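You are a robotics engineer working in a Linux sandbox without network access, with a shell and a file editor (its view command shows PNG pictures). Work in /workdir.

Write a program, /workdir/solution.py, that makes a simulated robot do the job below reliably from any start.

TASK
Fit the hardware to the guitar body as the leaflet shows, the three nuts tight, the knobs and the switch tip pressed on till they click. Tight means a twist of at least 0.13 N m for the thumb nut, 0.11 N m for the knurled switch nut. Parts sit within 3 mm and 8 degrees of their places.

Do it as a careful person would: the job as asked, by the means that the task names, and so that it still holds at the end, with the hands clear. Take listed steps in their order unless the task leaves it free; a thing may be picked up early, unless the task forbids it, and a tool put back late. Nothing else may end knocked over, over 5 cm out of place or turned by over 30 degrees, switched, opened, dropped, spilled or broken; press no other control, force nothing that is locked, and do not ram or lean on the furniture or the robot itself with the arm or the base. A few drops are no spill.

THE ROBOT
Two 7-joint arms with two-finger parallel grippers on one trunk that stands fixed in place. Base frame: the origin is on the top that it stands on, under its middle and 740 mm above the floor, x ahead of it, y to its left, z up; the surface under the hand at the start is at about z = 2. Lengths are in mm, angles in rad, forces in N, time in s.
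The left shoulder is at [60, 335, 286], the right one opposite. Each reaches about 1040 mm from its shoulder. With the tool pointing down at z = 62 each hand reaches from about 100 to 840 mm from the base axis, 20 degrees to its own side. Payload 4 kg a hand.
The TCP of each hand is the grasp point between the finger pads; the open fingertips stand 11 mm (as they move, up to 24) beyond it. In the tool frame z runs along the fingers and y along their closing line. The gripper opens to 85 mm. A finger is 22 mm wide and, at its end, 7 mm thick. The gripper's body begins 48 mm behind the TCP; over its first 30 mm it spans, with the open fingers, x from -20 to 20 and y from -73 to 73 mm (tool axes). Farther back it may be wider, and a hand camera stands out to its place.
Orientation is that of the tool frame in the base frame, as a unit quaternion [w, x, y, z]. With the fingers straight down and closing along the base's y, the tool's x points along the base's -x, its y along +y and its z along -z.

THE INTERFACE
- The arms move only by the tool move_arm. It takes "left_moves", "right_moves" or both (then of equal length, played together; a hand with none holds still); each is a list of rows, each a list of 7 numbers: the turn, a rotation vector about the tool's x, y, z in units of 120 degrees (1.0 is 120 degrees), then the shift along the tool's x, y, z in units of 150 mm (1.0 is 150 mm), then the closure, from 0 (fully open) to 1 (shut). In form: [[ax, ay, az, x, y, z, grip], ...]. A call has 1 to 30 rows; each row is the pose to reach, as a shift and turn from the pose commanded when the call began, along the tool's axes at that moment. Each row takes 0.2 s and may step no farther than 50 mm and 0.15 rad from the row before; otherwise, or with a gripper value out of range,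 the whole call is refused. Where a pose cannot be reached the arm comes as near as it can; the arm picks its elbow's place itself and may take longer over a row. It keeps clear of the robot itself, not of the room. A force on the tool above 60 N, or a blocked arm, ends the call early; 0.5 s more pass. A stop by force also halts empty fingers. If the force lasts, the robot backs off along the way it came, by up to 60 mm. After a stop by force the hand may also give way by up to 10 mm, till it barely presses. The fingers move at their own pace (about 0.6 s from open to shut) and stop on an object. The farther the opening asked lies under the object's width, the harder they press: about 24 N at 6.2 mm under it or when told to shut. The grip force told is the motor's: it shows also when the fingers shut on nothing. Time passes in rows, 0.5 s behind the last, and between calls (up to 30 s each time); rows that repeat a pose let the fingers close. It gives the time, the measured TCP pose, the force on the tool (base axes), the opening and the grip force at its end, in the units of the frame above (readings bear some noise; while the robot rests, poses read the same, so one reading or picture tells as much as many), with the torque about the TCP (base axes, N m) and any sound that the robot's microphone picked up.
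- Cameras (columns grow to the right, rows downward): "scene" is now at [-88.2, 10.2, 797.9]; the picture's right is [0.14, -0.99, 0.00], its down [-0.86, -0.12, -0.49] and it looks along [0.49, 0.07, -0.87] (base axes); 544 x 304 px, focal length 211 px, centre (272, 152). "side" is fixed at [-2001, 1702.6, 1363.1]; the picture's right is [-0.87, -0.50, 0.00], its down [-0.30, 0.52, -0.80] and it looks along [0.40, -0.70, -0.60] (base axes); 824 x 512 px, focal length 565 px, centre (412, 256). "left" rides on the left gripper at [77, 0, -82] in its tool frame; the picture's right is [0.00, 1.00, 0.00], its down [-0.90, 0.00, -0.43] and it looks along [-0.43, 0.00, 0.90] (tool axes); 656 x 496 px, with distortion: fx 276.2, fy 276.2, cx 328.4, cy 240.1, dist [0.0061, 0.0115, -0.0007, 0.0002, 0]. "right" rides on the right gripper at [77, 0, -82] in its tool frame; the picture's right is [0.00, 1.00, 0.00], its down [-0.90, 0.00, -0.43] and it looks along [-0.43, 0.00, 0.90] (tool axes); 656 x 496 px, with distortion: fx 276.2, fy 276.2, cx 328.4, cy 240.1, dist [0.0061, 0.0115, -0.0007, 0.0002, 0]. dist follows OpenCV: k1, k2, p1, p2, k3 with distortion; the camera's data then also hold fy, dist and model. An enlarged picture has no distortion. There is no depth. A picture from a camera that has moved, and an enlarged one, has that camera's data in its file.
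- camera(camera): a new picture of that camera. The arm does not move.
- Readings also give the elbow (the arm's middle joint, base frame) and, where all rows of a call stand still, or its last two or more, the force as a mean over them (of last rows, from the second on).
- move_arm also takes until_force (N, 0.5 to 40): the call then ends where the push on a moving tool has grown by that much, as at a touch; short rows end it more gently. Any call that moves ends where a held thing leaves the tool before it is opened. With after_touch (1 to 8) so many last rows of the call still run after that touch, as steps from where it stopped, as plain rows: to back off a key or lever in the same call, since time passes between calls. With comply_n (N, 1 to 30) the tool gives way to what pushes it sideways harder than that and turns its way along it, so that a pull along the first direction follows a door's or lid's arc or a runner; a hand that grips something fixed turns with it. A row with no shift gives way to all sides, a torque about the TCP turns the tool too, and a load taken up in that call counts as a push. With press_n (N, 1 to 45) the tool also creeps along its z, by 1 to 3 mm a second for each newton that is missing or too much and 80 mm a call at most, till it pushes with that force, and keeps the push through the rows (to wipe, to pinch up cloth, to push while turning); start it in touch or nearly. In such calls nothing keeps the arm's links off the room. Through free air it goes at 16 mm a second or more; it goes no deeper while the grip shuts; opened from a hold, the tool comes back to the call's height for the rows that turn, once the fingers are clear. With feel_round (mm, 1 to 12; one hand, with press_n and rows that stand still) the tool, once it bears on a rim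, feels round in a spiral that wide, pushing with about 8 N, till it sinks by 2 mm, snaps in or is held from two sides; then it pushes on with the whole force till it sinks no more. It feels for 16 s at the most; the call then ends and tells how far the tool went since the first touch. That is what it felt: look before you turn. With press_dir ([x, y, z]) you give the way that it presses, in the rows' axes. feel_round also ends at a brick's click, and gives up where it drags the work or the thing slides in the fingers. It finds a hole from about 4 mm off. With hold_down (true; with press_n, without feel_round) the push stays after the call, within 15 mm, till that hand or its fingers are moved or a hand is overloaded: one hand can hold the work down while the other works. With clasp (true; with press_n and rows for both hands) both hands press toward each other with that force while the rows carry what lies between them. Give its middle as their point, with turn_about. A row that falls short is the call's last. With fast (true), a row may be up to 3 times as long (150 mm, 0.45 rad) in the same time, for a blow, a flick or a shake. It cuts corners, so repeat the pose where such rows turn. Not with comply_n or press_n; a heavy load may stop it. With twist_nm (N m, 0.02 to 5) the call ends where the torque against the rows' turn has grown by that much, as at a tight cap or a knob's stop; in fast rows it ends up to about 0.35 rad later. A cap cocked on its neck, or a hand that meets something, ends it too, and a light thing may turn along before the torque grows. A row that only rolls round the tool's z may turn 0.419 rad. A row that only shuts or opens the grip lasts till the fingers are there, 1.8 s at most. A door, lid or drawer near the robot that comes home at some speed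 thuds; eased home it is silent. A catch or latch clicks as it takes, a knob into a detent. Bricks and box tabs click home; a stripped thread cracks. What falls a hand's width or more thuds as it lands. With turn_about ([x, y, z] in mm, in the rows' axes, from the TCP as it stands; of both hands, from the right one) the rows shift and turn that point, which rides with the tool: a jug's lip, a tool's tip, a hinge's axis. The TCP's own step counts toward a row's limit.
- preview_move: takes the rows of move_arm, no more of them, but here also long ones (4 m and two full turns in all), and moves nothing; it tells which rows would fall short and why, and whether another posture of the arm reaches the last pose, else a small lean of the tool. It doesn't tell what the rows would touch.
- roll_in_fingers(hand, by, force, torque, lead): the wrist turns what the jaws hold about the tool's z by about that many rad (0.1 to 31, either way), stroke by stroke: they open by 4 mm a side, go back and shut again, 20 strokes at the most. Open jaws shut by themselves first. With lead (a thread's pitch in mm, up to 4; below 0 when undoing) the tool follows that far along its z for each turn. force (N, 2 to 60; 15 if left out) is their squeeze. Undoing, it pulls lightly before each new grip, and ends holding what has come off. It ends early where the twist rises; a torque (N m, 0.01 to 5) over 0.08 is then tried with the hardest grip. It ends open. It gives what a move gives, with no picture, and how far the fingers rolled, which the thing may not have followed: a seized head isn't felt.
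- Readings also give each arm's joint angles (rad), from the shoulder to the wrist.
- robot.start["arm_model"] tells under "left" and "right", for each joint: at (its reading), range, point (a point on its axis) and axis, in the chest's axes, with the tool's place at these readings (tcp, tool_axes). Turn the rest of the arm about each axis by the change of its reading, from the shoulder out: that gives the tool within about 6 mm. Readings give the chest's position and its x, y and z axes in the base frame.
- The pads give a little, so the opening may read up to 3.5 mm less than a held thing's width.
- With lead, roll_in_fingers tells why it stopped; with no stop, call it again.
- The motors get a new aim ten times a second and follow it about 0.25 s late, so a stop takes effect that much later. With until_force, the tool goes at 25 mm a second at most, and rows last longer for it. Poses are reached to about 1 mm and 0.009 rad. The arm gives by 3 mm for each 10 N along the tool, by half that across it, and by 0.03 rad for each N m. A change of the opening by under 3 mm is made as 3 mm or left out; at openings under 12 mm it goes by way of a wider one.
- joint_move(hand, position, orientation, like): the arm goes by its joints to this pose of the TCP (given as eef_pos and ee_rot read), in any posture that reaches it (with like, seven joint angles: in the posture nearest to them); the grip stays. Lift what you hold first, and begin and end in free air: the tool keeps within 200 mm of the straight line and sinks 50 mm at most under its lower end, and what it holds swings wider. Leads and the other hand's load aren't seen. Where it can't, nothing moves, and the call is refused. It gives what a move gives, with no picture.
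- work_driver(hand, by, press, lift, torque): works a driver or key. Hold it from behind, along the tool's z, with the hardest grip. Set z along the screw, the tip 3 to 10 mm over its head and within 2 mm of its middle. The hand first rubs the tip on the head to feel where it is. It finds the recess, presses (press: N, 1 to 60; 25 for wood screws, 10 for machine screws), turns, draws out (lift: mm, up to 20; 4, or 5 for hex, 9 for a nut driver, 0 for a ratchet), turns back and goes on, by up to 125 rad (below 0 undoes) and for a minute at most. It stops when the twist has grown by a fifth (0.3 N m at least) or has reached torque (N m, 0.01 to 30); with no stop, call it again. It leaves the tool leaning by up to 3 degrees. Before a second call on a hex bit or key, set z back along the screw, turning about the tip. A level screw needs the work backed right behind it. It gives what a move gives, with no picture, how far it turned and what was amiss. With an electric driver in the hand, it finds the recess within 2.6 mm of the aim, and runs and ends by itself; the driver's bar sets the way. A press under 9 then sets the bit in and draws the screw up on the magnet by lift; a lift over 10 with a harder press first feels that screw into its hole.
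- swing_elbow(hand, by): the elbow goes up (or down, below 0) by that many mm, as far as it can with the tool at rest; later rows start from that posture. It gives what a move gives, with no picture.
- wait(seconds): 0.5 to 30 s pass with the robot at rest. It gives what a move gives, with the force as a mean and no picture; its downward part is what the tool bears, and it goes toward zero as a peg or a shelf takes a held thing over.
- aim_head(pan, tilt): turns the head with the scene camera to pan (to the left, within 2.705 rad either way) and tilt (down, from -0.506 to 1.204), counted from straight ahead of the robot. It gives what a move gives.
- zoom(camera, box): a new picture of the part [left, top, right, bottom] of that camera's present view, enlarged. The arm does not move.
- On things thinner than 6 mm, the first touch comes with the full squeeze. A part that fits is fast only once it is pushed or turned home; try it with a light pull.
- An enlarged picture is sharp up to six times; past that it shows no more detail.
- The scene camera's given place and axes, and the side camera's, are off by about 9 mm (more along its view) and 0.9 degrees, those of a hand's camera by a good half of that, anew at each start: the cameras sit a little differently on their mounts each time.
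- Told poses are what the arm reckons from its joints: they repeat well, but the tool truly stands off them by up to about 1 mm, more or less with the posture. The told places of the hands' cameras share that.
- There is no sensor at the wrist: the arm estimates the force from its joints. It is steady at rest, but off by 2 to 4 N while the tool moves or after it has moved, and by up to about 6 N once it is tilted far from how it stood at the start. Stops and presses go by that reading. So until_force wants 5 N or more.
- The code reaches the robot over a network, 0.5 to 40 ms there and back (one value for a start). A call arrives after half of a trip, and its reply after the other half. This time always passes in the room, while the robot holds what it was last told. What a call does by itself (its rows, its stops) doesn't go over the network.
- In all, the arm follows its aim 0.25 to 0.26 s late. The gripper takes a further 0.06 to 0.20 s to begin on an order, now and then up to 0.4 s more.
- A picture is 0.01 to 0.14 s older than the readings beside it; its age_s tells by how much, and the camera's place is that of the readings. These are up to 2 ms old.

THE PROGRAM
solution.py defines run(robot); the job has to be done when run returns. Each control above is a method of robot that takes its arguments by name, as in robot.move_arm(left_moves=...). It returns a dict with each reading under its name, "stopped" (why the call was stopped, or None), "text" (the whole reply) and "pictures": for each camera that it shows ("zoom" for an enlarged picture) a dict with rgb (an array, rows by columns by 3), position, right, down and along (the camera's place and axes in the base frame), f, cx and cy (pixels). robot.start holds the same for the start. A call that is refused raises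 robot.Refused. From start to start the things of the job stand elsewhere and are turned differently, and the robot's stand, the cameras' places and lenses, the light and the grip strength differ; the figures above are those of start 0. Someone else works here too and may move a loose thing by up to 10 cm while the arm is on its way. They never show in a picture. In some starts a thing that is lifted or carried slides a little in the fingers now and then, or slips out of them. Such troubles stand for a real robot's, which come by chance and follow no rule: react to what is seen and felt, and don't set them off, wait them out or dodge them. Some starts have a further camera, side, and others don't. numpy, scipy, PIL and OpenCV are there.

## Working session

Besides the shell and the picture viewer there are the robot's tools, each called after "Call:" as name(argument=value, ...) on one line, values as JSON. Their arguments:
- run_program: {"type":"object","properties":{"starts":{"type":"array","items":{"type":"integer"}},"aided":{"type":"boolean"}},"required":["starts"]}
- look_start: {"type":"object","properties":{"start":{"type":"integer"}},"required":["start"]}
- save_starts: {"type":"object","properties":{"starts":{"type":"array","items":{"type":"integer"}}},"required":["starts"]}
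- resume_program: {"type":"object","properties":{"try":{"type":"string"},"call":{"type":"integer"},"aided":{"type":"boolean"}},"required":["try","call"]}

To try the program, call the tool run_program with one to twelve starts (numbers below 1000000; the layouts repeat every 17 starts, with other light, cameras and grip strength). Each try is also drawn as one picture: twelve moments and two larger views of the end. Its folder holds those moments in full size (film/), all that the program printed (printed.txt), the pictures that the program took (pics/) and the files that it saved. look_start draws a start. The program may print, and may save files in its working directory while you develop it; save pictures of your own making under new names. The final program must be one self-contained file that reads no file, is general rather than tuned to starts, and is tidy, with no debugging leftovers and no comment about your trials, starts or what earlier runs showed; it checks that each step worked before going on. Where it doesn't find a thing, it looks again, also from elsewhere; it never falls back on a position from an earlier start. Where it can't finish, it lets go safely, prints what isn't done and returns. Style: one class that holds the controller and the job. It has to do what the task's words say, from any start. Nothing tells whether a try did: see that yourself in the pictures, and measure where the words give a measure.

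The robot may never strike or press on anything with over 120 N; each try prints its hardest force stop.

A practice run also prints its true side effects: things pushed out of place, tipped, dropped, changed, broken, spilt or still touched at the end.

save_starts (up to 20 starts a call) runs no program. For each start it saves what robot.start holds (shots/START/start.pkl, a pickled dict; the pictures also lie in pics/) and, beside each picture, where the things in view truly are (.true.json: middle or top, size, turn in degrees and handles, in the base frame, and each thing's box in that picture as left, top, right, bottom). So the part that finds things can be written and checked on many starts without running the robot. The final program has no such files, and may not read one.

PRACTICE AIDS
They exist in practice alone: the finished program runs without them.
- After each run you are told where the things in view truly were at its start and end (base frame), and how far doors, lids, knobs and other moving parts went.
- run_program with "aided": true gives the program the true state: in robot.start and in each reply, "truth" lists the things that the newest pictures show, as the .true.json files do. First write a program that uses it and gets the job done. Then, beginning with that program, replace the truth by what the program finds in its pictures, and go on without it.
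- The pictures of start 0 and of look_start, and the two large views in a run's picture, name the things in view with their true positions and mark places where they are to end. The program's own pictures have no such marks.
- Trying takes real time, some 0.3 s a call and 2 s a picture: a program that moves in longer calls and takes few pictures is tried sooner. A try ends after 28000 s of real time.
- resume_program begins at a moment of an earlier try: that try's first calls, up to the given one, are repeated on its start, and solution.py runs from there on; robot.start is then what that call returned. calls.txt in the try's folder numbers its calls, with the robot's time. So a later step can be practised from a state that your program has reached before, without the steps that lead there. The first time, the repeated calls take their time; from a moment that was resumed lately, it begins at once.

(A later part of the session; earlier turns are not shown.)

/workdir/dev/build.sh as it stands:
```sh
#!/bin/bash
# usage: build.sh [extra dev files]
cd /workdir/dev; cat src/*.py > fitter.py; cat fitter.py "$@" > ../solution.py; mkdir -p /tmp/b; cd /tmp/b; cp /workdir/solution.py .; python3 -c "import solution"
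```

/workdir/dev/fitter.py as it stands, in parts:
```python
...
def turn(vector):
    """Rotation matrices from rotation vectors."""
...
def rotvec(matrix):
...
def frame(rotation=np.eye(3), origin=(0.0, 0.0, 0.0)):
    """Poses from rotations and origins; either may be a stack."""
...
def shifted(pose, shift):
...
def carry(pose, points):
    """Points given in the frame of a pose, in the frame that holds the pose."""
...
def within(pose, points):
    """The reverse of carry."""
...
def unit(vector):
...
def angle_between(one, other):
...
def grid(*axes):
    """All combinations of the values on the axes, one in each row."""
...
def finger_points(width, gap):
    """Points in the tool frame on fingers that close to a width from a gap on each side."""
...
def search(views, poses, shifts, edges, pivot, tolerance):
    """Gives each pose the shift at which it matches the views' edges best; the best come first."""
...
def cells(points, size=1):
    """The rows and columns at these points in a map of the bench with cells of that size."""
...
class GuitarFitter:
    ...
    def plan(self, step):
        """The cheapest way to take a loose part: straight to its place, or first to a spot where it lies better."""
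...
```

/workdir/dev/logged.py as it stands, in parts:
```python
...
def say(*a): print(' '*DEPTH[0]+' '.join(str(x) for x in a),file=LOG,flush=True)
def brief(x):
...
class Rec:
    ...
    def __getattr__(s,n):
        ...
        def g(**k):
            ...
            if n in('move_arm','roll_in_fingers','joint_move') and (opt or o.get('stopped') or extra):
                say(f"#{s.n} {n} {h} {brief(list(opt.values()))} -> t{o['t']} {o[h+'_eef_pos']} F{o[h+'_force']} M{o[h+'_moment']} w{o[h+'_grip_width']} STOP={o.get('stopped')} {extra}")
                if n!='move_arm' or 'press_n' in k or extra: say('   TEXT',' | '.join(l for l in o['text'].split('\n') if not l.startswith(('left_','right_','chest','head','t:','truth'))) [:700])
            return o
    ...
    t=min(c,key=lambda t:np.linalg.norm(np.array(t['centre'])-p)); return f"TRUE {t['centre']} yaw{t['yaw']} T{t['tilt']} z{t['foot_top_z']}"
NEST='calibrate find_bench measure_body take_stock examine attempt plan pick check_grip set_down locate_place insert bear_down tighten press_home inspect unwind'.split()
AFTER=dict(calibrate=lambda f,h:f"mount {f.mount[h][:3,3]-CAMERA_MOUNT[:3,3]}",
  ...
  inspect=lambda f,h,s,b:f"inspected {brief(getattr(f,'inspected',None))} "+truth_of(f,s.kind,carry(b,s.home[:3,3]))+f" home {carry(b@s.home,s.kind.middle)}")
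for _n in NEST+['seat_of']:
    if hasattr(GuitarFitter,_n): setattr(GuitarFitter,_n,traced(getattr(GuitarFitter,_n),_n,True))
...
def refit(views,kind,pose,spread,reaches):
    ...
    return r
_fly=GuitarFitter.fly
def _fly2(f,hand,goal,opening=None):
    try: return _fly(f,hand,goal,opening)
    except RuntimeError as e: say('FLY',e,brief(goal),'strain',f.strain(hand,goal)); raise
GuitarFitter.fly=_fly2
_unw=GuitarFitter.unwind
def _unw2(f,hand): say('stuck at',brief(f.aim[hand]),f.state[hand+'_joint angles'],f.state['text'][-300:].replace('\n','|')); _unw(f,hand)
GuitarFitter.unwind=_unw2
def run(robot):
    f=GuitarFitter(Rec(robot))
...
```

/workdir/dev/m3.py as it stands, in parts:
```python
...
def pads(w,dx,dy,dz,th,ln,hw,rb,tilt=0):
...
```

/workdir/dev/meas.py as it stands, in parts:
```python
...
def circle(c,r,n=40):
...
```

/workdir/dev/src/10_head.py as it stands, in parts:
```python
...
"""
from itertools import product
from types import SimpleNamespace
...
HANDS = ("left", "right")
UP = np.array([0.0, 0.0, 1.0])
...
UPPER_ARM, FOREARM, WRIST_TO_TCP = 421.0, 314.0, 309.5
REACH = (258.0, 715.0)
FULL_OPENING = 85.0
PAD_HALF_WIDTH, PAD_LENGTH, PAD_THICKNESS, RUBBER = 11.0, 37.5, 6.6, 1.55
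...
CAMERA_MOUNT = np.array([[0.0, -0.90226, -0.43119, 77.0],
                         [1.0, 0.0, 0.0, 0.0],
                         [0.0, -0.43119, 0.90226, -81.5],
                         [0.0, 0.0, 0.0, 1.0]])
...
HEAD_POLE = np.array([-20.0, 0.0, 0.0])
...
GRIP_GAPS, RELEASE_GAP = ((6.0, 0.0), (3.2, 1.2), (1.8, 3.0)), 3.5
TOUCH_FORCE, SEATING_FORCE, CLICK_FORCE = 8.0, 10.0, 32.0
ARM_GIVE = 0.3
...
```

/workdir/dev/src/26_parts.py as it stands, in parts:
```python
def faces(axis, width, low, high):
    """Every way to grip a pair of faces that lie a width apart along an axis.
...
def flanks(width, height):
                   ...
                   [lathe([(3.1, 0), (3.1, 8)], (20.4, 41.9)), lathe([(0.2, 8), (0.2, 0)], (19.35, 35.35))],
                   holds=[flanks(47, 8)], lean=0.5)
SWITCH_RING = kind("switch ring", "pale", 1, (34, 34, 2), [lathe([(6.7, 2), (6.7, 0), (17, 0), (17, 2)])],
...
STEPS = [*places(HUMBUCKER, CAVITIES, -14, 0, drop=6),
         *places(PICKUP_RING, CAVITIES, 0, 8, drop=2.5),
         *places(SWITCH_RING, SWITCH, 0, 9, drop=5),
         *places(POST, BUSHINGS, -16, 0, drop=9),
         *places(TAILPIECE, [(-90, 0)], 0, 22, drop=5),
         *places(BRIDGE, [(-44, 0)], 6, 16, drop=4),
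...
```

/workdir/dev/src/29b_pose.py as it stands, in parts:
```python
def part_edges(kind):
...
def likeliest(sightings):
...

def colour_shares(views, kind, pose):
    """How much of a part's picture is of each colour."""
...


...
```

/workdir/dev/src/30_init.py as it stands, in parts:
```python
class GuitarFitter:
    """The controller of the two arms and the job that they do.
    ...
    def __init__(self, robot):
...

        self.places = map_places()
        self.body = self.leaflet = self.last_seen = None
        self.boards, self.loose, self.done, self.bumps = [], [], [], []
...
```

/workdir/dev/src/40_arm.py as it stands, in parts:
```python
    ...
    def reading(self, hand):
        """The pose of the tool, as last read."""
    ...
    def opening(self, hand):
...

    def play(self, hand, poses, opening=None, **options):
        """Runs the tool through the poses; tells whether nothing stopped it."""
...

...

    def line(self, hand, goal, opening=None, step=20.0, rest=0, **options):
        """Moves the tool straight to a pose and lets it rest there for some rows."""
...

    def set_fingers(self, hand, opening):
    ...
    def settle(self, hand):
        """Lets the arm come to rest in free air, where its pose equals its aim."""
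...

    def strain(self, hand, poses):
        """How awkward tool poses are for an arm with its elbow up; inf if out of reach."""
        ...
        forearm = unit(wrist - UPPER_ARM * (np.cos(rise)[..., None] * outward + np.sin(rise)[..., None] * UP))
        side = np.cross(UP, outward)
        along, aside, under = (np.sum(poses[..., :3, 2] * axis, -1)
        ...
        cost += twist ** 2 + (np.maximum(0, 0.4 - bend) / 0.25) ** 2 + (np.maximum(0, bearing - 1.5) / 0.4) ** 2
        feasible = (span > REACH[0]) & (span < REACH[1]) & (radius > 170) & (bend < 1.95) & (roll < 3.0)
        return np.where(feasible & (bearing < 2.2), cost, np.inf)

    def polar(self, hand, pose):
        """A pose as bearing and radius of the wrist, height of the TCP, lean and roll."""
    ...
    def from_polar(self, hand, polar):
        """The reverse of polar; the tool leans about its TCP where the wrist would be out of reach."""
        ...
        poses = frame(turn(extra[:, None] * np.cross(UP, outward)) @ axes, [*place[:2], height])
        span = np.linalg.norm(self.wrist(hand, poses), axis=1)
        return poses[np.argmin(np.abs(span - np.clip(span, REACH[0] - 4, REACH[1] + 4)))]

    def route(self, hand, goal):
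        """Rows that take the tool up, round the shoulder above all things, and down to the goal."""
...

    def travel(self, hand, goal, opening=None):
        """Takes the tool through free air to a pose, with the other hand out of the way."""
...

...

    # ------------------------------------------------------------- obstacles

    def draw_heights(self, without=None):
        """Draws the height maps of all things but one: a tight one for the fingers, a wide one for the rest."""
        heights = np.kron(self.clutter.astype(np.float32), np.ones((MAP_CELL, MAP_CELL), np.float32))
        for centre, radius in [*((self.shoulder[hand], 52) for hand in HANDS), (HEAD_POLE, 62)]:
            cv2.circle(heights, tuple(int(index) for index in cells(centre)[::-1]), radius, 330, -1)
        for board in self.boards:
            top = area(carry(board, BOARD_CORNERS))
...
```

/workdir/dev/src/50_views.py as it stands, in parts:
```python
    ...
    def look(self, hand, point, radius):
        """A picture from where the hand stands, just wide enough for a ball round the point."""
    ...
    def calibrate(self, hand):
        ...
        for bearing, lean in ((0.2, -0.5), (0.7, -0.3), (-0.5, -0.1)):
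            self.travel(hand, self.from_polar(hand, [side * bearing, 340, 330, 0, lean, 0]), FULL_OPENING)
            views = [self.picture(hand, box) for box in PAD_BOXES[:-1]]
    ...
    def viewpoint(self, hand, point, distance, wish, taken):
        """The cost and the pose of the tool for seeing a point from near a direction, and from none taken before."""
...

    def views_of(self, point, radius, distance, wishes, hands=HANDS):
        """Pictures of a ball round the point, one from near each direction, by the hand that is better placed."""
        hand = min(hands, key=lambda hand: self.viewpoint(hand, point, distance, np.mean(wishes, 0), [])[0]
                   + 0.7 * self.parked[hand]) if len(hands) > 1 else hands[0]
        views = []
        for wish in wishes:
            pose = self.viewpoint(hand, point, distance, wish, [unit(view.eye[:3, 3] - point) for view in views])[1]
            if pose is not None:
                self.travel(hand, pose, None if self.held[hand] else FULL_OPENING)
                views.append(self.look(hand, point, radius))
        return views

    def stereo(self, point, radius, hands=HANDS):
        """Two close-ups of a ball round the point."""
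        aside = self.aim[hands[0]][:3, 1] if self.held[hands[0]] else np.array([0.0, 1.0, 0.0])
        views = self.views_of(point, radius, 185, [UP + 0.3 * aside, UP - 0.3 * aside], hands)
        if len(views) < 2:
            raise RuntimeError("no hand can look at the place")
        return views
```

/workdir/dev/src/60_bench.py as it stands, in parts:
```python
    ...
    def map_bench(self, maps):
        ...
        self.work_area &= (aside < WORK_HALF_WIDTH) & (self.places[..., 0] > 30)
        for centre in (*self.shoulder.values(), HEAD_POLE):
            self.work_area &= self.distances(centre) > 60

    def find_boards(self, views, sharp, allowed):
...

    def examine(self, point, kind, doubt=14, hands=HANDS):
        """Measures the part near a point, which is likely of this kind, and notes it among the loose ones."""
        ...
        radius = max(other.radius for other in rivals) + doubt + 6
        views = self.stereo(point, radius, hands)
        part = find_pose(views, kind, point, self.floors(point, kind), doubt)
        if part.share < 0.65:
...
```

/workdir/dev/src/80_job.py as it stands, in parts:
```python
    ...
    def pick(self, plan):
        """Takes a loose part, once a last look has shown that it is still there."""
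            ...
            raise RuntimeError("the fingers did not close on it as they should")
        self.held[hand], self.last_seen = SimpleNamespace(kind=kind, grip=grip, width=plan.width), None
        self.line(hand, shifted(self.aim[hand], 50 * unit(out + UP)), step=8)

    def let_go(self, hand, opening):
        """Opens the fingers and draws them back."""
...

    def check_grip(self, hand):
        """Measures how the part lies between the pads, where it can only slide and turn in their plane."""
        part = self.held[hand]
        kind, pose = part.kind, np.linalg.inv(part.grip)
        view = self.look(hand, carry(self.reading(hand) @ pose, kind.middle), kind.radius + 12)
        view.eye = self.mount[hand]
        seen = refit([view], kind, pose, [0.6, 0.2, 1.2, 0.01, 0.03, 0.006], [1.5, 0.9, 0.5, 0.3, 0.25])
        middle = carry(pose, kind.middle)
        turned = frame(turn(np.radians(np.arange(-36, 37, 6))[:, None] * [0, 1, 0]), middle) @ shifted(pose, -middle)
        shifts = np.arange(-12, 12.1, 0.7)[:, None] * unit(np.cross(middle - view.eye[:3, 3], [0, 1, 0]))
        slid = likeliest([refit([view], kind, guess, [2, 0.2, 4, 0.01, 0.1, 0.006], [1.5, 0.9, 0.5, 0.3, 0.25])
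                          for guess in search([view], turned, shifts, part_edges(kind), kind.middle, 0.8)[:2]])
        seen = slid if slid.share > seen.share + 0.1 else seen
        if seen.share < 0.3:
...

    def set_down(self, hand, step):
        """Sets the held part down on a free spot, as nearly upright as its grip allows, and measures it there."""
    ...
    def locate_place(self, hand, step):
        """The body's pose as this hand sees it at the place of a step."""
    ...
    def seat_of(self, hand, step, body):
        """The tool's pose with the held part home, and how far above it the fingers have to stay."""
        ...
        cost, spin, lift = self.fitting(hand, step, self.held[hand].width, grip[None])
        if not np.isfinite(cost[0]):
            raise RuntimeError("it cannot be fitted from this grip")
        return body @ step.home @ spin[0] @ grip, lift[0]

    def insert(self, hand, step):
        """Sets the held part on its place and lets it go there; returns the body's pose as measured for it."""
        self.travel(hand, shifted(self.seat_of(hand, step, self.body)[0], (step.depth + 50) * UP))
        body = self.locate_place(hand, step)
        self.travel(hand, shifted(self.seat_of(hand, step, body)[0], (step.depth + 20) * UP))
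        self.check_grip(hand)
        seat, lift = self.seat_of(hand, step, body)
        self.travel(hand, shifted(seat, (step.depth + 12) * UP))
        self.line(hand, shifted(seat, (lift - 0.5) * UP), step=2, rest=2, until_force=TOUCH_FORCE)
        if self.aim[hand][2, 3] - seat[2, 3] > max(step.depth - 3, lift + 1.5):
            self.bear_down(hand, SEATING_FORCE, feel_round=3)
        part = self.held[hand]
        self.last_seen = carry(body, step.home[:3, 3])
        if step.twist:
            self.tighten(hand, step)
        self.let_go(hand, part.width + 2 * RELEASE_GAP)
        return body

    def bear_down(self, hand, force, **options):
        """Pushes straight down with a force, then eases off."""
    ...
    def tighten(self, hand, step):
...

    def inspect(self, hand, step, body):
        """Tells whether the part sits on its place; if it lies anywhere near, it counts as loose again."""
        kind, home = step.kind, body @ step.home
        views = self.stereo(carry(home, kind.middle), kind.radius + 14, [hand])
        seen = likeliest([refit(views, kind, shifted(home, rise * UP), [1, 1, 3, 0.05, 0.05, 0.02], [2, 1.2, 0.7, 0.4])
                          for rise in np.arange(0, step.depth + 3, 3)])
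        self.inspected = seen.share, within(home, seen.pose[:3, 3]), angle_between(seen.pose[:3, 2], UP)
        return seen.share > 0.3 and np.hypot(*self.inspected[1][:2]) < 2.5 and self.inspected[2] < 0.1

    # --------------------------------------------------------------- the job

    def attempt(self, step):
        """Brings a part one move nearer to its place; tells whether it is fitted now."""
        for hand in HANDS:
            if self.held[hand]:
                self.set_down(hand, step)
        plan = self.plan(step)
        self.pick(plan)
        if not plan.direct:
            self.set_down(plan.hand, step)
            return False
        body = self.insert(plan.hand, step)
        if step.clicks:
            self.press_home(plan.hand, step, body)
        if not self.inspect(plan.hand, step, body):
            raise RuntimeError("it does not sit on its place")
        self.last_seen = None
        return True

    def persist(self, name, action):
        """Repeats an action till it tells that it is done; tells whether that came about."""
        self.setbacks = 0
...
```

```bash
cd /workdir/dev; cp -r src /tmp/src_v1; python3 - <<'E'
import re
def sub(f,a,b):
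    s=open('src/'+f).read(); assert s.count(a)==1,(f,a,s.count(a)); open('src/'+f,'w').write(s.replace(a,b))
def between(f,a,b,new):
    s=open('src/'+f).read(); i=s.index(a); j=s.index(b,i) if b else len(s); open('src/'+f,'w').write(s[:i]+new+s[j:])

between('40_arm.py','    def play(','    def line(','''    def rows(self, hand, poses):
        """The argument by which the robot is told a series of poses."""
        steps = np.linalg.inv(self.aim[hand]) @ np.array(poses)
        rows = np.c_[rotvec(steps) / np.radians(120), steps[:, :3, 3] / 150, np.full(len(steps), self.closure[hand])]
        return {hand + "_moves": rows.tolist()}

    def play(self, hand, poses, opening=None, **options):
        """Runs the tool through the poses; tells whether nothing stopped it."""
        if opening is not None:
            self.closure[hand] = float(np.clip(1 - opening / FULL_OPENING, 0, 1))
        for first in range(0, len(poses), 30):
            chunk = poses[first:first + 30]
            self.state = self.robot.move_arm(**self.rows(hand, chunk), **options)
            self.aim[hand] = self.reading(hand) if self.state["stopped"] else chunk[-1]
            self.check_hold(hand)
            if self.state["stopped"]:
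                return False
        return True

    def check_hold(self, hand):
        part = self.held[hand]
        if part and self.opening(hand) < max(part.width - 5, 1):
            self.last_seen = self.reading(hand)[:3, 3]
            self.let_go(hand, part.width + 2 * RELEASE_GAP)
            raise RuntimeError("it slipped out of the fingers")

''')
between('40_arm.py','    def strain(','        side = np.cross(UP, outward)','''    def posture(self, hand, poses):
        """With the elbow up: the wrist's distance from the shoulder, and the angle at which the upper arm rises."""
        wrist = self.wrist(hand, poses)
        span = np.linalg.norm(wrist, axis=-1)
        cosine = (UPPER_ARM ** 2 + span ** 2 - FOREARM ** 2) / (2 * UPPER_ARM * span)
        return span, np.arcsin(wrist[..., 2] / span) + np.arccos(np.clip(cosine, -1, 1))

    def strain(self, hand, poses):
        """How awkward tool poses are for an arm; inf if out of reach."""
        wrist, (span, rise) = self.wrist(hand, poses), self.posture(hand, poses)
        outward = unit(wrist * [1, 1, 0])
        forearm = unit(wrist - UPPER_ARM * (np.cos(rise)[..., None] * outward + np.sin(rise)[..., None] * UP))
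''')
sub('40_arm.py','''        feasible = (span > REACH[0]) & (span < REACH[1]) & (radius > 170) & (bend < 1.95) & (roll < 3.0)
''','''        cost += (np.maximum(0, rise - 1.3) / 0.15) ** 2
        feasible = (span > REACH[0]) & (span < REACH[1]) & (rise < STEEPEST_ARM) & (bend < 1.95) & (roll < 3.0)
''')
sub('40_arm.py','''        span = np.linalg.norm(self.wrist(hand, poses), axis=1)
        return poses[np.argmin(np.abs(span - np.clip(span, REACH[0] - 4, REACH[1] + 4)))]
''','''        span, rise = self.posture(hand, poses)
        return poses[np.argmin(np.abs(span - np.clip(span, REACH[0] - 4, REACH[1] + 4))
                               + 100 * np.maximum(0, rise - STEEPEST_ARM - 0.02))]
''')
between('40_arm.py','    def travel(','    # ------------------------------------------------------------- obstacles','''    def passable(self, hand, poses):
        """Asks the robot whether the arm can follow a route."""
        some = poses[::-int(np.ceil(len(poses) / 30))][::-1]
        return "fall short" not in self.robot.preview_move(**self.rows(hand, some))["text"]

    def swivel(self, hand):
        """How far the elbow has wandered from its place above the forearm."""
        return abs(self.state[hand + "_joint angles"][2])

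    def arrived(self, hand, goal):
        miss = np.linalg.inv(goal) @ self.reading(hand)
        return np.linalg.norm(miss[:3, 3]) < 3 and np.linalg.norm(rotvec(miss)) < 0.025

    def fly(self, hand, goal, opening=None):
        """Tries to take the tool through free air to a pose, with the other hand out of the way."""
        other = HANDS[1 - HANDS.index(hand)]
        if not self.parked[other]:
            self.park(other)
        poses = self.route(hand, goal)
        if (self.swivel(hand) > 1 and len(poses) > 6 and not self.held[hand]) or not self.passable(hand, poses):
            self.unwind(hand, np.clip(self.polar(hand, goal)[0], -PARKING_BEARING, PARKING_BEARING))
            self.parked[hand], poses = False, self.route(hand, goal)
            if not self.passable(hand, poses):
                return False
        self.parked[hand] = False
        for _ in range(2):
            self.follow(hand, poses + [goal] * 4, opening)
            if self.arrived(hand, goal):
                return True
            self.settle(hand)
            poses = self.route(hand, goal)
        return False

    def follow(self, hand, poses, opening=None):
        if not self.play(hand, poses, opening):
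            self.bumps.append(carry(self.aim[hand], finger_points(self.opening(hand), 0)))
            self.line(hand, shifted(self.aim[hand], 40 * UP))
            self.draw_heights()
            raise RuntimeError("the hand met something on its way")

    def travel(self, hand, goal, opening=None):
        if not self.fly(hand, goal, opening):
            raise RuntimeError("the arm cannot get there")

    def unwind(self, hand, bearing):
        """Takes the hand high up at a bearing from its shoulder, and the arm into its plain posture."""
        pose = self.from_polar(hand, [bearing, 460, 340, 0, 0, 0])
        self.follow(hand, self.route(hand, pose) + [pose] * 3)
        if self.swivel(hand) > 0.35 or not self.arrived(hand, pose):
            x, y, z, w = Rotation.from_matrix(pose[:3, :3]).as_quat()
            with suppress(self.robot.Refused):
                self.robot.joint_move(hand=hand, position=pose[:3, 3].tolist(), orientation=[w, x, y, z],
                                      like=[-bearing, 0.38, 0, 1.25, 0, 1.5, 0])
            self.settle(hand)
            self.check_hold(hand)

    def park(self, hand):
        """Takes a hand out to its own side, clear of the other one."""
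        self.unwind(hand, PARKING_BEARING if hand == "left" else -PARKING_BEARING)
        self.parked[hand] = True

''')
sub('40_arm.py','''        for centre, radius in [*((self.shoulder[hand], 52) for hand in HANDS), (HEAD_POLE, 62)]:
            cv2.circle(heights, tuple(int(index) for index in cells(centre)[::-1]), radius, 330, -1)
''','''        for centre in (*self.shoulder.values(), HEAD_POLE):
            cv2.circle(heights, tuple(int(index) for index in cells(centre)[::-1]), 60, 330, -1)
''')
sub('10_head.py','from itertools import product','from contextlib import suppress\nfrom itertools import product')
sub('10_head.py','REACH = (258.0, 715.0)\n','REACH, STEEPEST_ARM, PARKING_BEARING = (258.0, 715.0), 1.45, 1.25\n')

sub('50_views.py','[side * bearing, 340, 330, 0, lean, 0]','[side * bearing, 400, 330, 0, lean, 0]')
between('50_views.py','    def views_of(',None,'''    def views_of(self, point, radius, distance, wishes, hands=HANDS):
        """Pictures of a ball round the point, one from near each direction, by the hand that is better placed."""
        if len(hands) > 1:
            hands = sorted(hands, key=lambda hand: self.viewpoint(hand, point, distance, np.mean(wishes, 0), [])[0]
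                           + 0.7 * self.parked[hand])
        views, taken = [], []
        for hand, _ in product(hands, range(len(wishes) + 2)):
            pose = self.viewpoint(hand, point, distance, wishes[len(views)], taken)[1]
            if pose is not None:
                taken.append(unit((pose @ CAMERA_MOUNT)[:3, 3] - point))
                if self.fly(hand, pose, None if self.held[hand] else FULL_OPENING):
                    views.append(self.look(hand, point, radius))
            if len(views) == len(wishes):
                break
        return views

    def stereo(self, point, radius, hands=HANDS):
        """Two close-ups of a ball round the point."""
        aside = self.aim[hands[0]][:3, 1] if self.held[hands[0]] else np.array([0.0, 1.0, 0.0])
        views = self.views_of(point, radius, 185, [UP + 0.3 * aside, UP - 0.3 * aside], hands)
        if len(views) < 2:
            raise RuntimeError("no hand can look at the place")
        return views

''')
sub('60_bench.py','''        views = self.stereo(point, radius, hands)
        part = find_pose''','''        views = self.views_of(point, radius, 185, [UP + [0, 0.3, 0], UP - [0, 0.3, 0]])
        if len(views) < 2:
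            return None
        part = find_pose''')
sub('60_bench.py','def examine(self, point, kind, doubt=14, hands=HANDS):','def examine(self, point, kind, doubt=14):')
sub('26_parts.py','holds=[flanks(47, 8)], lean=0.5)','''holds=[flanks(47, 8), faces(0, 4, (21.5, -8, 0), (21.5, 8, 8)),
                          faces(1, 9.5, (-8, 40.2, 0), (8, 40.2, 8))], lean=0.5)''')
sub('30_init.py','self.body = self.leaflet = self.last_seen = None','self.body = self.leaflet = self.last_seen = self.placed = None')
sub('29b_pose.py','def colour_shares(','''def find_in_fingers(view, kind, pose):
    """The sighting of a held part in the tool frame; it can only have slid and turned in the plane of the pads."""
    reaches, middle = [1.5, 0.9, 0.5, 0.3, 0.25], carry(pose, kind.middle)
    unmoved = refit([view], kind, pose, [0.6, 0.2, 1.2, 0.01, 0.03, 0.006], reaches)
    ray = unit((middle - view.eye[:3, 3]) * [1, 0, 1])
    angle, depth = grid(np.radians(np.arange(-24, 25, 4)), np.arange(-4, 13, 2.5)).T
    poses = frame(turn(angle[:, None] * [0, 1, 0]), middle + depth[:, None] * ray) @ shifted(pose, -middle)
    shifts = np.arange(-12, 12.1, 0.6)[:, None] * np.cross(ray, [0, 1, 0])
    slid = likeliest([refit([view], kind, guess, [2, 0.2, 4, 0.01, 0.1, 0.006], reaches)
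                      for guess in search([view], poses, shifts, part_edges(kind), kind.middle, 0.6)[:4]])
    return slid if slid.share > unmoved.share + 0.08 else unmoved


def colour_shares(''')
between('80_job.py','    def check_grip(','    def set_down(','''    def check_grip(self, hand):
        """Measures how the part lies between the pads."""
        part = self.held[hand]
        kind, pose = part.kind, np.linalg.inv(part.grip)
        view = self.look(hand, carry(self.reading(hand) @ pose, kind.middle), kind.radius + 12)
        view.eye = self.mount[hand]
        seen = find_in_fingers(view, kind, pose)
        if seen.share < 0.35:
            part.fits = False
            raise RuntimeError("it does not lie in the fingers as it should")
        part.grip = np.linalg.inv(seen.pose)

''')
sub('80_job.py','''        self.held[hand], self.last_seen = SimpleNamespace(kind=kind, grip=grip, width=plan.width), None
        self.line(hand, shifted(self.aim[hand], 50 * unit(out + UP)), step=8)
''','''        self.held[hand] = SimpleNamespace(kind=kind, grip=grip, width=plan.width, fits=plan.direct)
        if not self.line(hand, shifted(self.aim[hand], 14 * UP), step=4, until_force=LIFTING_FORCE):
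            self.let_go(hand, plan.width + 2 * plan.gap)
            raise RuntimeError("it does not come free")
        self.last_seen = None
        self.line(hand, shifted(self.aim[hand], 36 * unit(out + UP)), step=10)
''')
sub('10_head.py','TOUCH_FORCE, SEATING_FORCE, CLICK_FORCE = 8.0, 10.0, 32.0','TOUCH_FORCE, SEATING_FORCE, LIFTING_FORCE, CLICK_FORCE = 8.0, 10.0, 14.0, 32.0')
sub('80_job.py','''        if not np.isfinite(cost[0]):
            raise RuntimeError("it cannot''','''        if not np.isfinite(cost[0]):
            self.held[hand].fits = False
            raise RuntimeError("it cannot''')
between('80_job.py','    def insert(','    def bear_down(','''    def insert(self, hand, step):
        """Sets the held part on its place, screws it down if it is a nut, and lets it go."""
        body = self.locate_place(hand, step)
        self.travel(hand, shifted(self.seat_of(hand, step, body)[0], (step.depth + 20) * UP))
        self.check_grip(hand)
        seat, lift = self.seat_of(hand, step, body)
        self.travel(hand, shifted(seat, (step.depth + 12) * UP))
        self.line(hand, shifted(seat, (lift - 0.5) * UP), step=2, rest=2, until_force=TOUCH_FORCE)
        if self.aim[hand][2, 3] - seat[2, 3] > max(step.depth - 3, lift + 1.5):
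            self.bear_down(hand, SEATING_FORCE, feel_round=3)
        part = self.held[hand]
        self.placed = SimpleNamespace(hand=hand, body=body)
        if step.twist:
            self.tighten(hand, step)
        self.let_go(hand, part.width + 2 * RELEASE_GAP)

''')
between('80_job.py','    def inspect(','    def persist(','''    def inspect(self, hand, step, body):
        """Tells whether the part sits on its place."""
        kind, home = step.kind, body @ step.home
        views = self.stereo(carry(home, kind.middle), kind.radius + 14, [hand])
        seen = likeliest([refit(views, kind, shifted(home, rise * UP), [1, 1, 3, 0.05, 0.05, 0.02], [2, 1.2, 0.7, 0.4])
                          for rise in np.arange(0, step.depth + 3, 3)])
        self.inspected = seen.share, within(home, seen.pose[:3, 3]), angle_between(seen.pose[:3, 2], UP)
        return seen.share > 0.45 and np.linalg.norm(self.inspected[1]) < 2.2 and self.inspected[2] < 0.1

    # --------------------------------------------------------------- the job

    def attempt(self, step):
        """Brings a part one move nearer to its place; tells whether it is fitted now."""
        if not self.placed:
            if not any(self.held.values()):
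                self.pick(self.plan(step))
            hand = next(hand for hand in HANDS if self.held[hand])
            if not self.held[hand].fits:
                self.set_down(hand, step)
                return False
            self.insert(hand, step)
        hand, body = self.placed.hand, self.placed.body
        if step.clicks:
            self.press_home(hand, step, body)
        seated, self.placed = self.inspect(hand, step, body), None
        if not seated:
            self.last_seen = carry(body, step.home[:3, 3])
            raise RuntimeError("it does not sit on its place")
        return True

''')
E
python3 - <<'E'
s=open('/workdir/dev/logged.py').read()
i=s.index('_fly=GuitarFitter.fly'); j=s.index('def run(robot)')
s=s[:i]+'''_fly=GuitarFitter.fly
def _fly2(f,hand,goal,opening=None):
    r=_fly(f,hand,goal,opening)
    if not r: say('FLY failed',hand,brief(goal),'strain',f.strain(hand,goal),'at',brief(f.reading(hand)),f.state[hand+'_joint angles'])
    return r
GuitarFitter.fly=_fly2
'''+s[j:]
s=s.replace("            s.n+=1\n","""            s.n+=1
            if n=='preview_move':
                if 'short' in o['text']: say('PREVIEW',len(list(k.values())[0]),o['text'][:250])
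                return o
""")
s=s.replace(" inspect unwind'.split()"," inspect'.split()").replace("NEST+['seat_of']","NEST+['seat_of','unwind']")
s=s.replace("""if not l.startswith(('left_','right_','chest','head','t:','truth'))) [:700])""","""if not l.startswith(('left_','right_','chest','head','t:','truth','left joints','right joints'))) [:700])""")
s=s.replace("if n!='move_arm' or 'press_n' in k or extra: say","if n=='roll_in_fingers' or 'press_n' in k: say").replace("STOP={o.get('stopped')}","STOP={str(o.get('stopped'))[:95]}")
open('/workdir/dev/logged.py','w').write(s)
E
cat > subset.py <<'E'

ATTEMPTS=3
def TWEAK(f):
    import os
    global STEPS
    say('cwd',os.getcwd())
    k=int(abs(f.state['left_eef_pos'][0])*10)%4
    m=re.search(r'start(\d+)',os.getcwd())
    if m: k=SUBSET.get(int(m.group(1)),k)
    ALL=list(STEPS)
    STEPS[:]=[ALL[i] for i in ([4,9,12,13],[7,10,11,15],[5,6,8,14],[13,14,15,16])[k]]
    _m=GuitarFitter.missing
    GuitarFitter.missing=lambda f,kind: _m(f,kind) if any(s.kind is kind for s in STEPS) else 0
    _p=GuitarFitter.persist
    def persist(f,name,action):
        r=_p(f,name,action)
        if not r and name!='the bench':
            say('GIVEN UP',name); f.placed=None
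            for h in HANDS:
                if f.held[h]: f.held[h]=None; f.set_fingers(h,60)
            return True
        return r
    GuitarFitter.persist=persist
SUBSET={1:0,2:1,3:2,4:3,5:0,6:1,8:2,10:1}
E
./build.sh logged.py subset.py; python3 tplan.py 1 2>&1 | tail -60
```

```text
   pickup rin T  0 [  229. -1042.    -1.] right RELAY c8.1 w4 gap6.0 pick0 place0 lift6.7 tipz [21.5 -0.   2. ] 0.2s
   tailpiece  T 90 [ 435. -142.    9.] right RELAY c8.0 w14 gap6.0 pick10 place90 lift0.0 tipz [3.45 0.61 7.  ] 0.4s
010_start108 boards 2 body 0.59 z 43.8 parts 17/17 30s 
   humbucker  T  0 [ 601. -143.   -0.] right direct c4.2 w70 gap6.0 pick20 place20 lift3.0 tipz [ 2.9   0.   15.52] 0.3s
   pickup rin T 23 [ 117. -209.   12.] left RELAY c6.6 w9.5 gap6.0 pick5 place20 lift13.4 tipz [  9.78 -40.2   -0.95] 0.5s
   tailpiece FAIL there is no room for the fingers
   thumb nut  T  1 [368. 351.   0.] left RELAY c5.9 w17.8 gap6.0 pick10 place10 lift0.0 tipz [-2.05 -7.64  2.85] 0.7s
   switch tip T 88 [ 505. -330.    4.] right direct c7.5 w11.4 gap6.0 pick58 place30 lift0.0 tipz [ 0.   -6.25  1.82] 1.4s
010_start126 boards 2 body 0.69 z 45.6 parts 16/16 30s x cream t [152. 342.] x cream t [394. -22.] x cream t [ 462. -144.] x cream t [574. 284.] x cream t [168. 106.] x cream t [ 514. -222.] x cream t [ 530. -196.] x cream t [528. 358.]
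   pickup rin T  1 [ 312. -417.    0.] right RELAY c5.0 w9.5 gap6.0 pick1 place0 lift7.7 tipz [ -0.  -40.2   1. ] 0.4s
   tailpiece FAIL there is no room for the fingers
   knurled switch nut FAIL there is no room for the fingers
   thumb nut  T  1 [192. 432.  -0.] right RELAY c6.6 w17.8 gap6.0 pick20 place20 lift0.0 tipz [-0.    7.39  6.13] 0.5s
   switch tip T 86 [ 514. -222.    6.] left RELAY c17.5 w11.4 gap3.2 pick19 place80 lift0.0 tipz [ 0.05 -0.2   1.97] 1.5s
010_start144 boards 2 body 0.63 z 44.9 parts 13/13 35s x cream t [ 394. -348.] x black v [172. 288.] x black v [ 218. -218.] x black v [ 44. -22.] x black v [ 90. -14.] x black v [376. 210.] x black v [44.  0.] x black v [322. 204.] x black v [526. 216.] x knurled [ 394. -348.] x knurled [ 80. -90.] x knurled [ 222. -220.]
   tailpiece  T 90 [502. 451.  10.] left RELAY c8.4 w14 gap6.0 pick19 place90 lift0.0 tipz [4.74 5.98 7.  ] 0.4s
   bridge     T  0 [508. 211.   1.] left RELAY c12.2 w14 gap3.2 pick50 place50 lift0.0 tipz [0.   2.95 8.24] 0.2s
010_start162 boards 2 body 0.70 z 44.7 parts 15/15 36s x bridge  [ 182. -358.] x knurled [ 182. -358.] x knurled [392. -44.] x knurled [ 578. -220.] x knurled [ 122. -362.] x knurled [444. 506.] x knurled [344. 284.] x knurled [430. 310.] x knurled [430. 500.] x thumb n [ 332. -462.] x switch  [ 328. -464.] x switch  [ 338. -462.]
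   pickup rin T 29 [ 319. -239.   14.] right RELAY c5.9 w9.5 gap6.0 pick9 place20 lift11.8 tipz [  5.47 -40.2    0.67] 0.6s
   bridge pos T 71 [292. 239.   3.] right RELAY c7.0 w17.6 gap6.0 pick11 place60 lift21.3 tipz [ 0.    2.33 12.84] 2.9s
   cream tone T 86 [137. 432.   9.] left direct c7.8 w21.8 gap6.0 pick47 place40 lift1.3 tipz [-2.38  1.37  3.55] 1.8s
010_start18 boards 2 body 0.75 z 44.9 parts 16/16 35s x switch  [ 556. -340.] x switch  [522. 286.] x switch  [472. 504.] x switch  [522. 260.] x switch  [522. 338.] x switch  [522. 246.] x switch  [522. 272.] x switch  [520. 352.]
   bridge     T  1 [151. 467.  -0.] left direct c8.9 w14 gap6.0 pick40 place40 lift0.0 tipz [0.   7.03 8.79] 0.3s
   thumb nut  T  0 [424. 506.  18.] left RELAY c5.3 w17.8 gap6.0 pick0 place0 lift0.0 tipz [-0.   0.   1.5] 1.3s
   cream tone T149 [485. 445.  18.] left RELAY c16.4 w21.8 gap6.0 pick1 place150 lift0.0 tipz [-0.    0.21 14.13] 0.5s
010_start180 boards 2 body 0.66 z 45.1 parts 14/14 38s x pickup  [ 156. -296.] x pickup  [ 156. -296.] x pickup  [ 156. -296.] x pickup  [ 156. -296.] x pickup  [ 156. -296.] x pickup  [ 156. -296.] x pickup  [ 156. -296.] x pickup  [ 156. -296.] x bridge  [ 576. -234.] x knurled [ 576. -234.] x knurled [ 166. -336.] x knurled [ 144. -258.]
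   humbucker  T 85 [ 325. -344.   17.] left RELAY c6.1 w70 gap6.0 pick25 place60 lift22.3 tipz [8.23 0.   7.05] 0.7s
   cream tone knob FAIL there is no room for the fingers
010_start198 boards 2 body 0.57 z 45.1 parts 14/14 39s x humbuck [ 188. -348.] x humbuck [498. 276.] x humbuck [498. 316.] x humbuck [582. 264.] x humbuck [ 500. -318.] x humbuck [474. 318.] x humbuck [ 408. -286.] x humbuck [ 210. -382.] x cream t [ 90. 364.] x bridge  [ 90. 364.] x bridge  [432. 500.] x bridge  [446. 504.]
   knurled sw T180 [ 545. -234.    7.] right RELAY c21.5 w18.6 gap6.0 pick40 place140 lift0.0 tipz [-5.55 -1.49 -0.92] 0.8s
   thumb nut  T  1 [462. 252.   0.] left RELAY c5.3 w17.8 gap6.0 pick1 place0 lift0.0 tipz [ 0.  -4.   1.5] 1.0s
010_start216 boards 2 body 0.52 z 44.1 parts 16/16 39s x knurled [ 190. -422.] x knurled [ 532. -112.] x knurled [532. -24.] x knurled [120. 322.] x knurled [532. 192.] x knurled [ 572. -218.] x knurled [ 532. -128.] x knurled [ 642. -218.]
   pickup rin T  0 [ 561. -507.   -1.] right RELAY c11.2 w9.5 gap1.8 pick0 place0 lift6.7 tipz [-7.5 40.2  2. ] 0.3s
   thumb nut  T158 [266. 244.  12.] right RELAY c15.3 w17.8 gap6.0 pick10 place150 lift0.0 tipz [0.64 2.38 8.23] 1.3s
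   thumb nut  T164 [400. 245.  11.] left RELAY c16.8 w17.8 gap6.0 pick5 place160 lift0.0 tipz [0.8  2.97 7.75] 0.7s
   switch tip T 88 [ 173. -345.    4.] left RELAY c18.5 w11.4 gap1.8 pick10 place80 lift0.0 tipz [-0.18  0.1   1.97] 1.5s
   cream tone T 86 [306. 471.   9.] right direct c5.7 w21.8 gap6.0 pick36 place50 lift1.0 tipz [-0.   -1.53  5.21] 1.4s
   black volu T179 [197. 309.  17.] left RELAY c16.3 w21.8 gap6.0 pick30 place150 lift0.0 tipz [-1.75  0.    9.53] 0.6s
010_start36 boards 2 body 0.60 z 45.7 parts 15/15 32s x cream t [204. 404.] x cream t [396.  -4.] x cream t [ 662. -216.] x cream t [272. 288.] x cream t [262. 430.] x cream t [ 204. -196.] x cream t [ 678. -216.] x cream t [ 572. -218.] x thumb n [180. 348.] x thumb n [202. 404.] x thumb n [ 552. -298.] x thumb n [ 204. -196.]
   knurled sw T  1 [ 603. -266.   -1.] right RELAY c7.8 w18.6 gap6.0 pick20 place20 lift0.0 tipz [-1.82  6.81  6.47] 0.6s
   thumb nut  T  1 [460. 416.  -0.] left RELAY c5.5 w17.8 gap6.0 pick1 place0 lift0.0 tipz [0.  7.5 1.5] 0.6s
   switch tip T 91 [ 289. -402.    6.] left RELAY c14.5 w17 gap6.0 pick18 place90 lift0.0 tipz [ 3.18 -7.42  8.5 ] 0.9s
   black volu T  1 [267. 421.  -2.] right direct c4.1 w21.8 gap6.0 pick20 place20 lift0.0 tipz [0.   3.93 7.4 ] 0.3s
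010_start54 boards 2 body 0.60 z 45.9 parts 17/17 31s x bridge  [294. 156.]
   pickup rin T 24 [ 529. -286.    9.] right RELAY c4.4 w9.5 gap6.0 pick4 place20 lift15.0 tipz [ 2.39 40.2  -2.58] 0.8s
   bridge     T  1 [219. 350.   0.] right direct c4.1 w14 gap6.0 pick1 place0 lift0.0 tipz [-0.  -7.5  2. ] 0.1s
   thumb nut  T  0 [190. 425.  -0.] left RELAY c6.0 w17.8 gap6.0 pick30 place30 lift0.0 tipz [-6.49 -3.75  6.52] 0.7s
   switch tip T 87 [ 382. -317.    5.] right direct c8.4 w11.4 gap6.0 pick37 place50 lift0.0 tipz [-3.14  3.14 -0.07] 1.6s
010_start72 boards 2 body 0.64 z 44.6 parts 17/17 32s 
   pickup rin T  0 [ 260. -402.   -0.] left direct c5.7 w47 gap6.0 pick20 place20 lift0.0 tipz [0.   3.76 5.37] 0.4s
   bridge pos T  0 [ 97. 428.  -0.] left direct c4.0 w17.6 gap6.0 pick40 place40 lift3.3 tipz [-4.16 -7.2  20.56] 0.6s
   thumb nut  T  1 [318. 466.   0.] left RELAY c6.2 w17.8 gap6.0 pick1 place0 lift0.0 tipz [-0.   7.5  1.5] 0.9s
   switch tip FAIL there is no room for the fingers
010_start90 boards 2 body 0.62 z 44.0 parts 16/17 37s x pickup  [454. 282.] x pickup  [454. 282.] x pickup  [454. 282.] x pickup  [454. 282.] x pickup  [454. 282.] x pickup  [454. 282.] x pickup  [454. 282.] x pickup  [454. 282.]
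   humbucker  T 20 [ 259. -348.   14.] right direct c4.6 w70 gap6.0 pick26 place10 lift3.2 tipz [-3.77  0.   13.48] 0.3s
   tailpiece  T 90 [442. 467.  10.] left RELAY c9.2 w14 gap6.0 pick0 place90 lift0.0 tipz [-2.5 -0.   7. ] 0.3s
   bridge     T 90 [443. 300.   7.] left RELAY c8.5 w15 gap6.0 pick10 place90 lift0.0 tipz [2.95 0.52 7.5 ] 0.3s
   thumb nut  T  1 [259. 465.  19.] left RELAY c5.2 w17.8 gap6.0 pick19 place20 lift0.0 tipz [-6.99 -4.04  4.25] 1.0s
   thumb nut  T  1 [136. 466.  19.] left RELAY c5.9 w17.8 gap6.0 pick29 place30 lift0.0 tipz [-3.75 -6.49  6.52] 0.5s
   switch tip FAIL there is no room for the fingers
```

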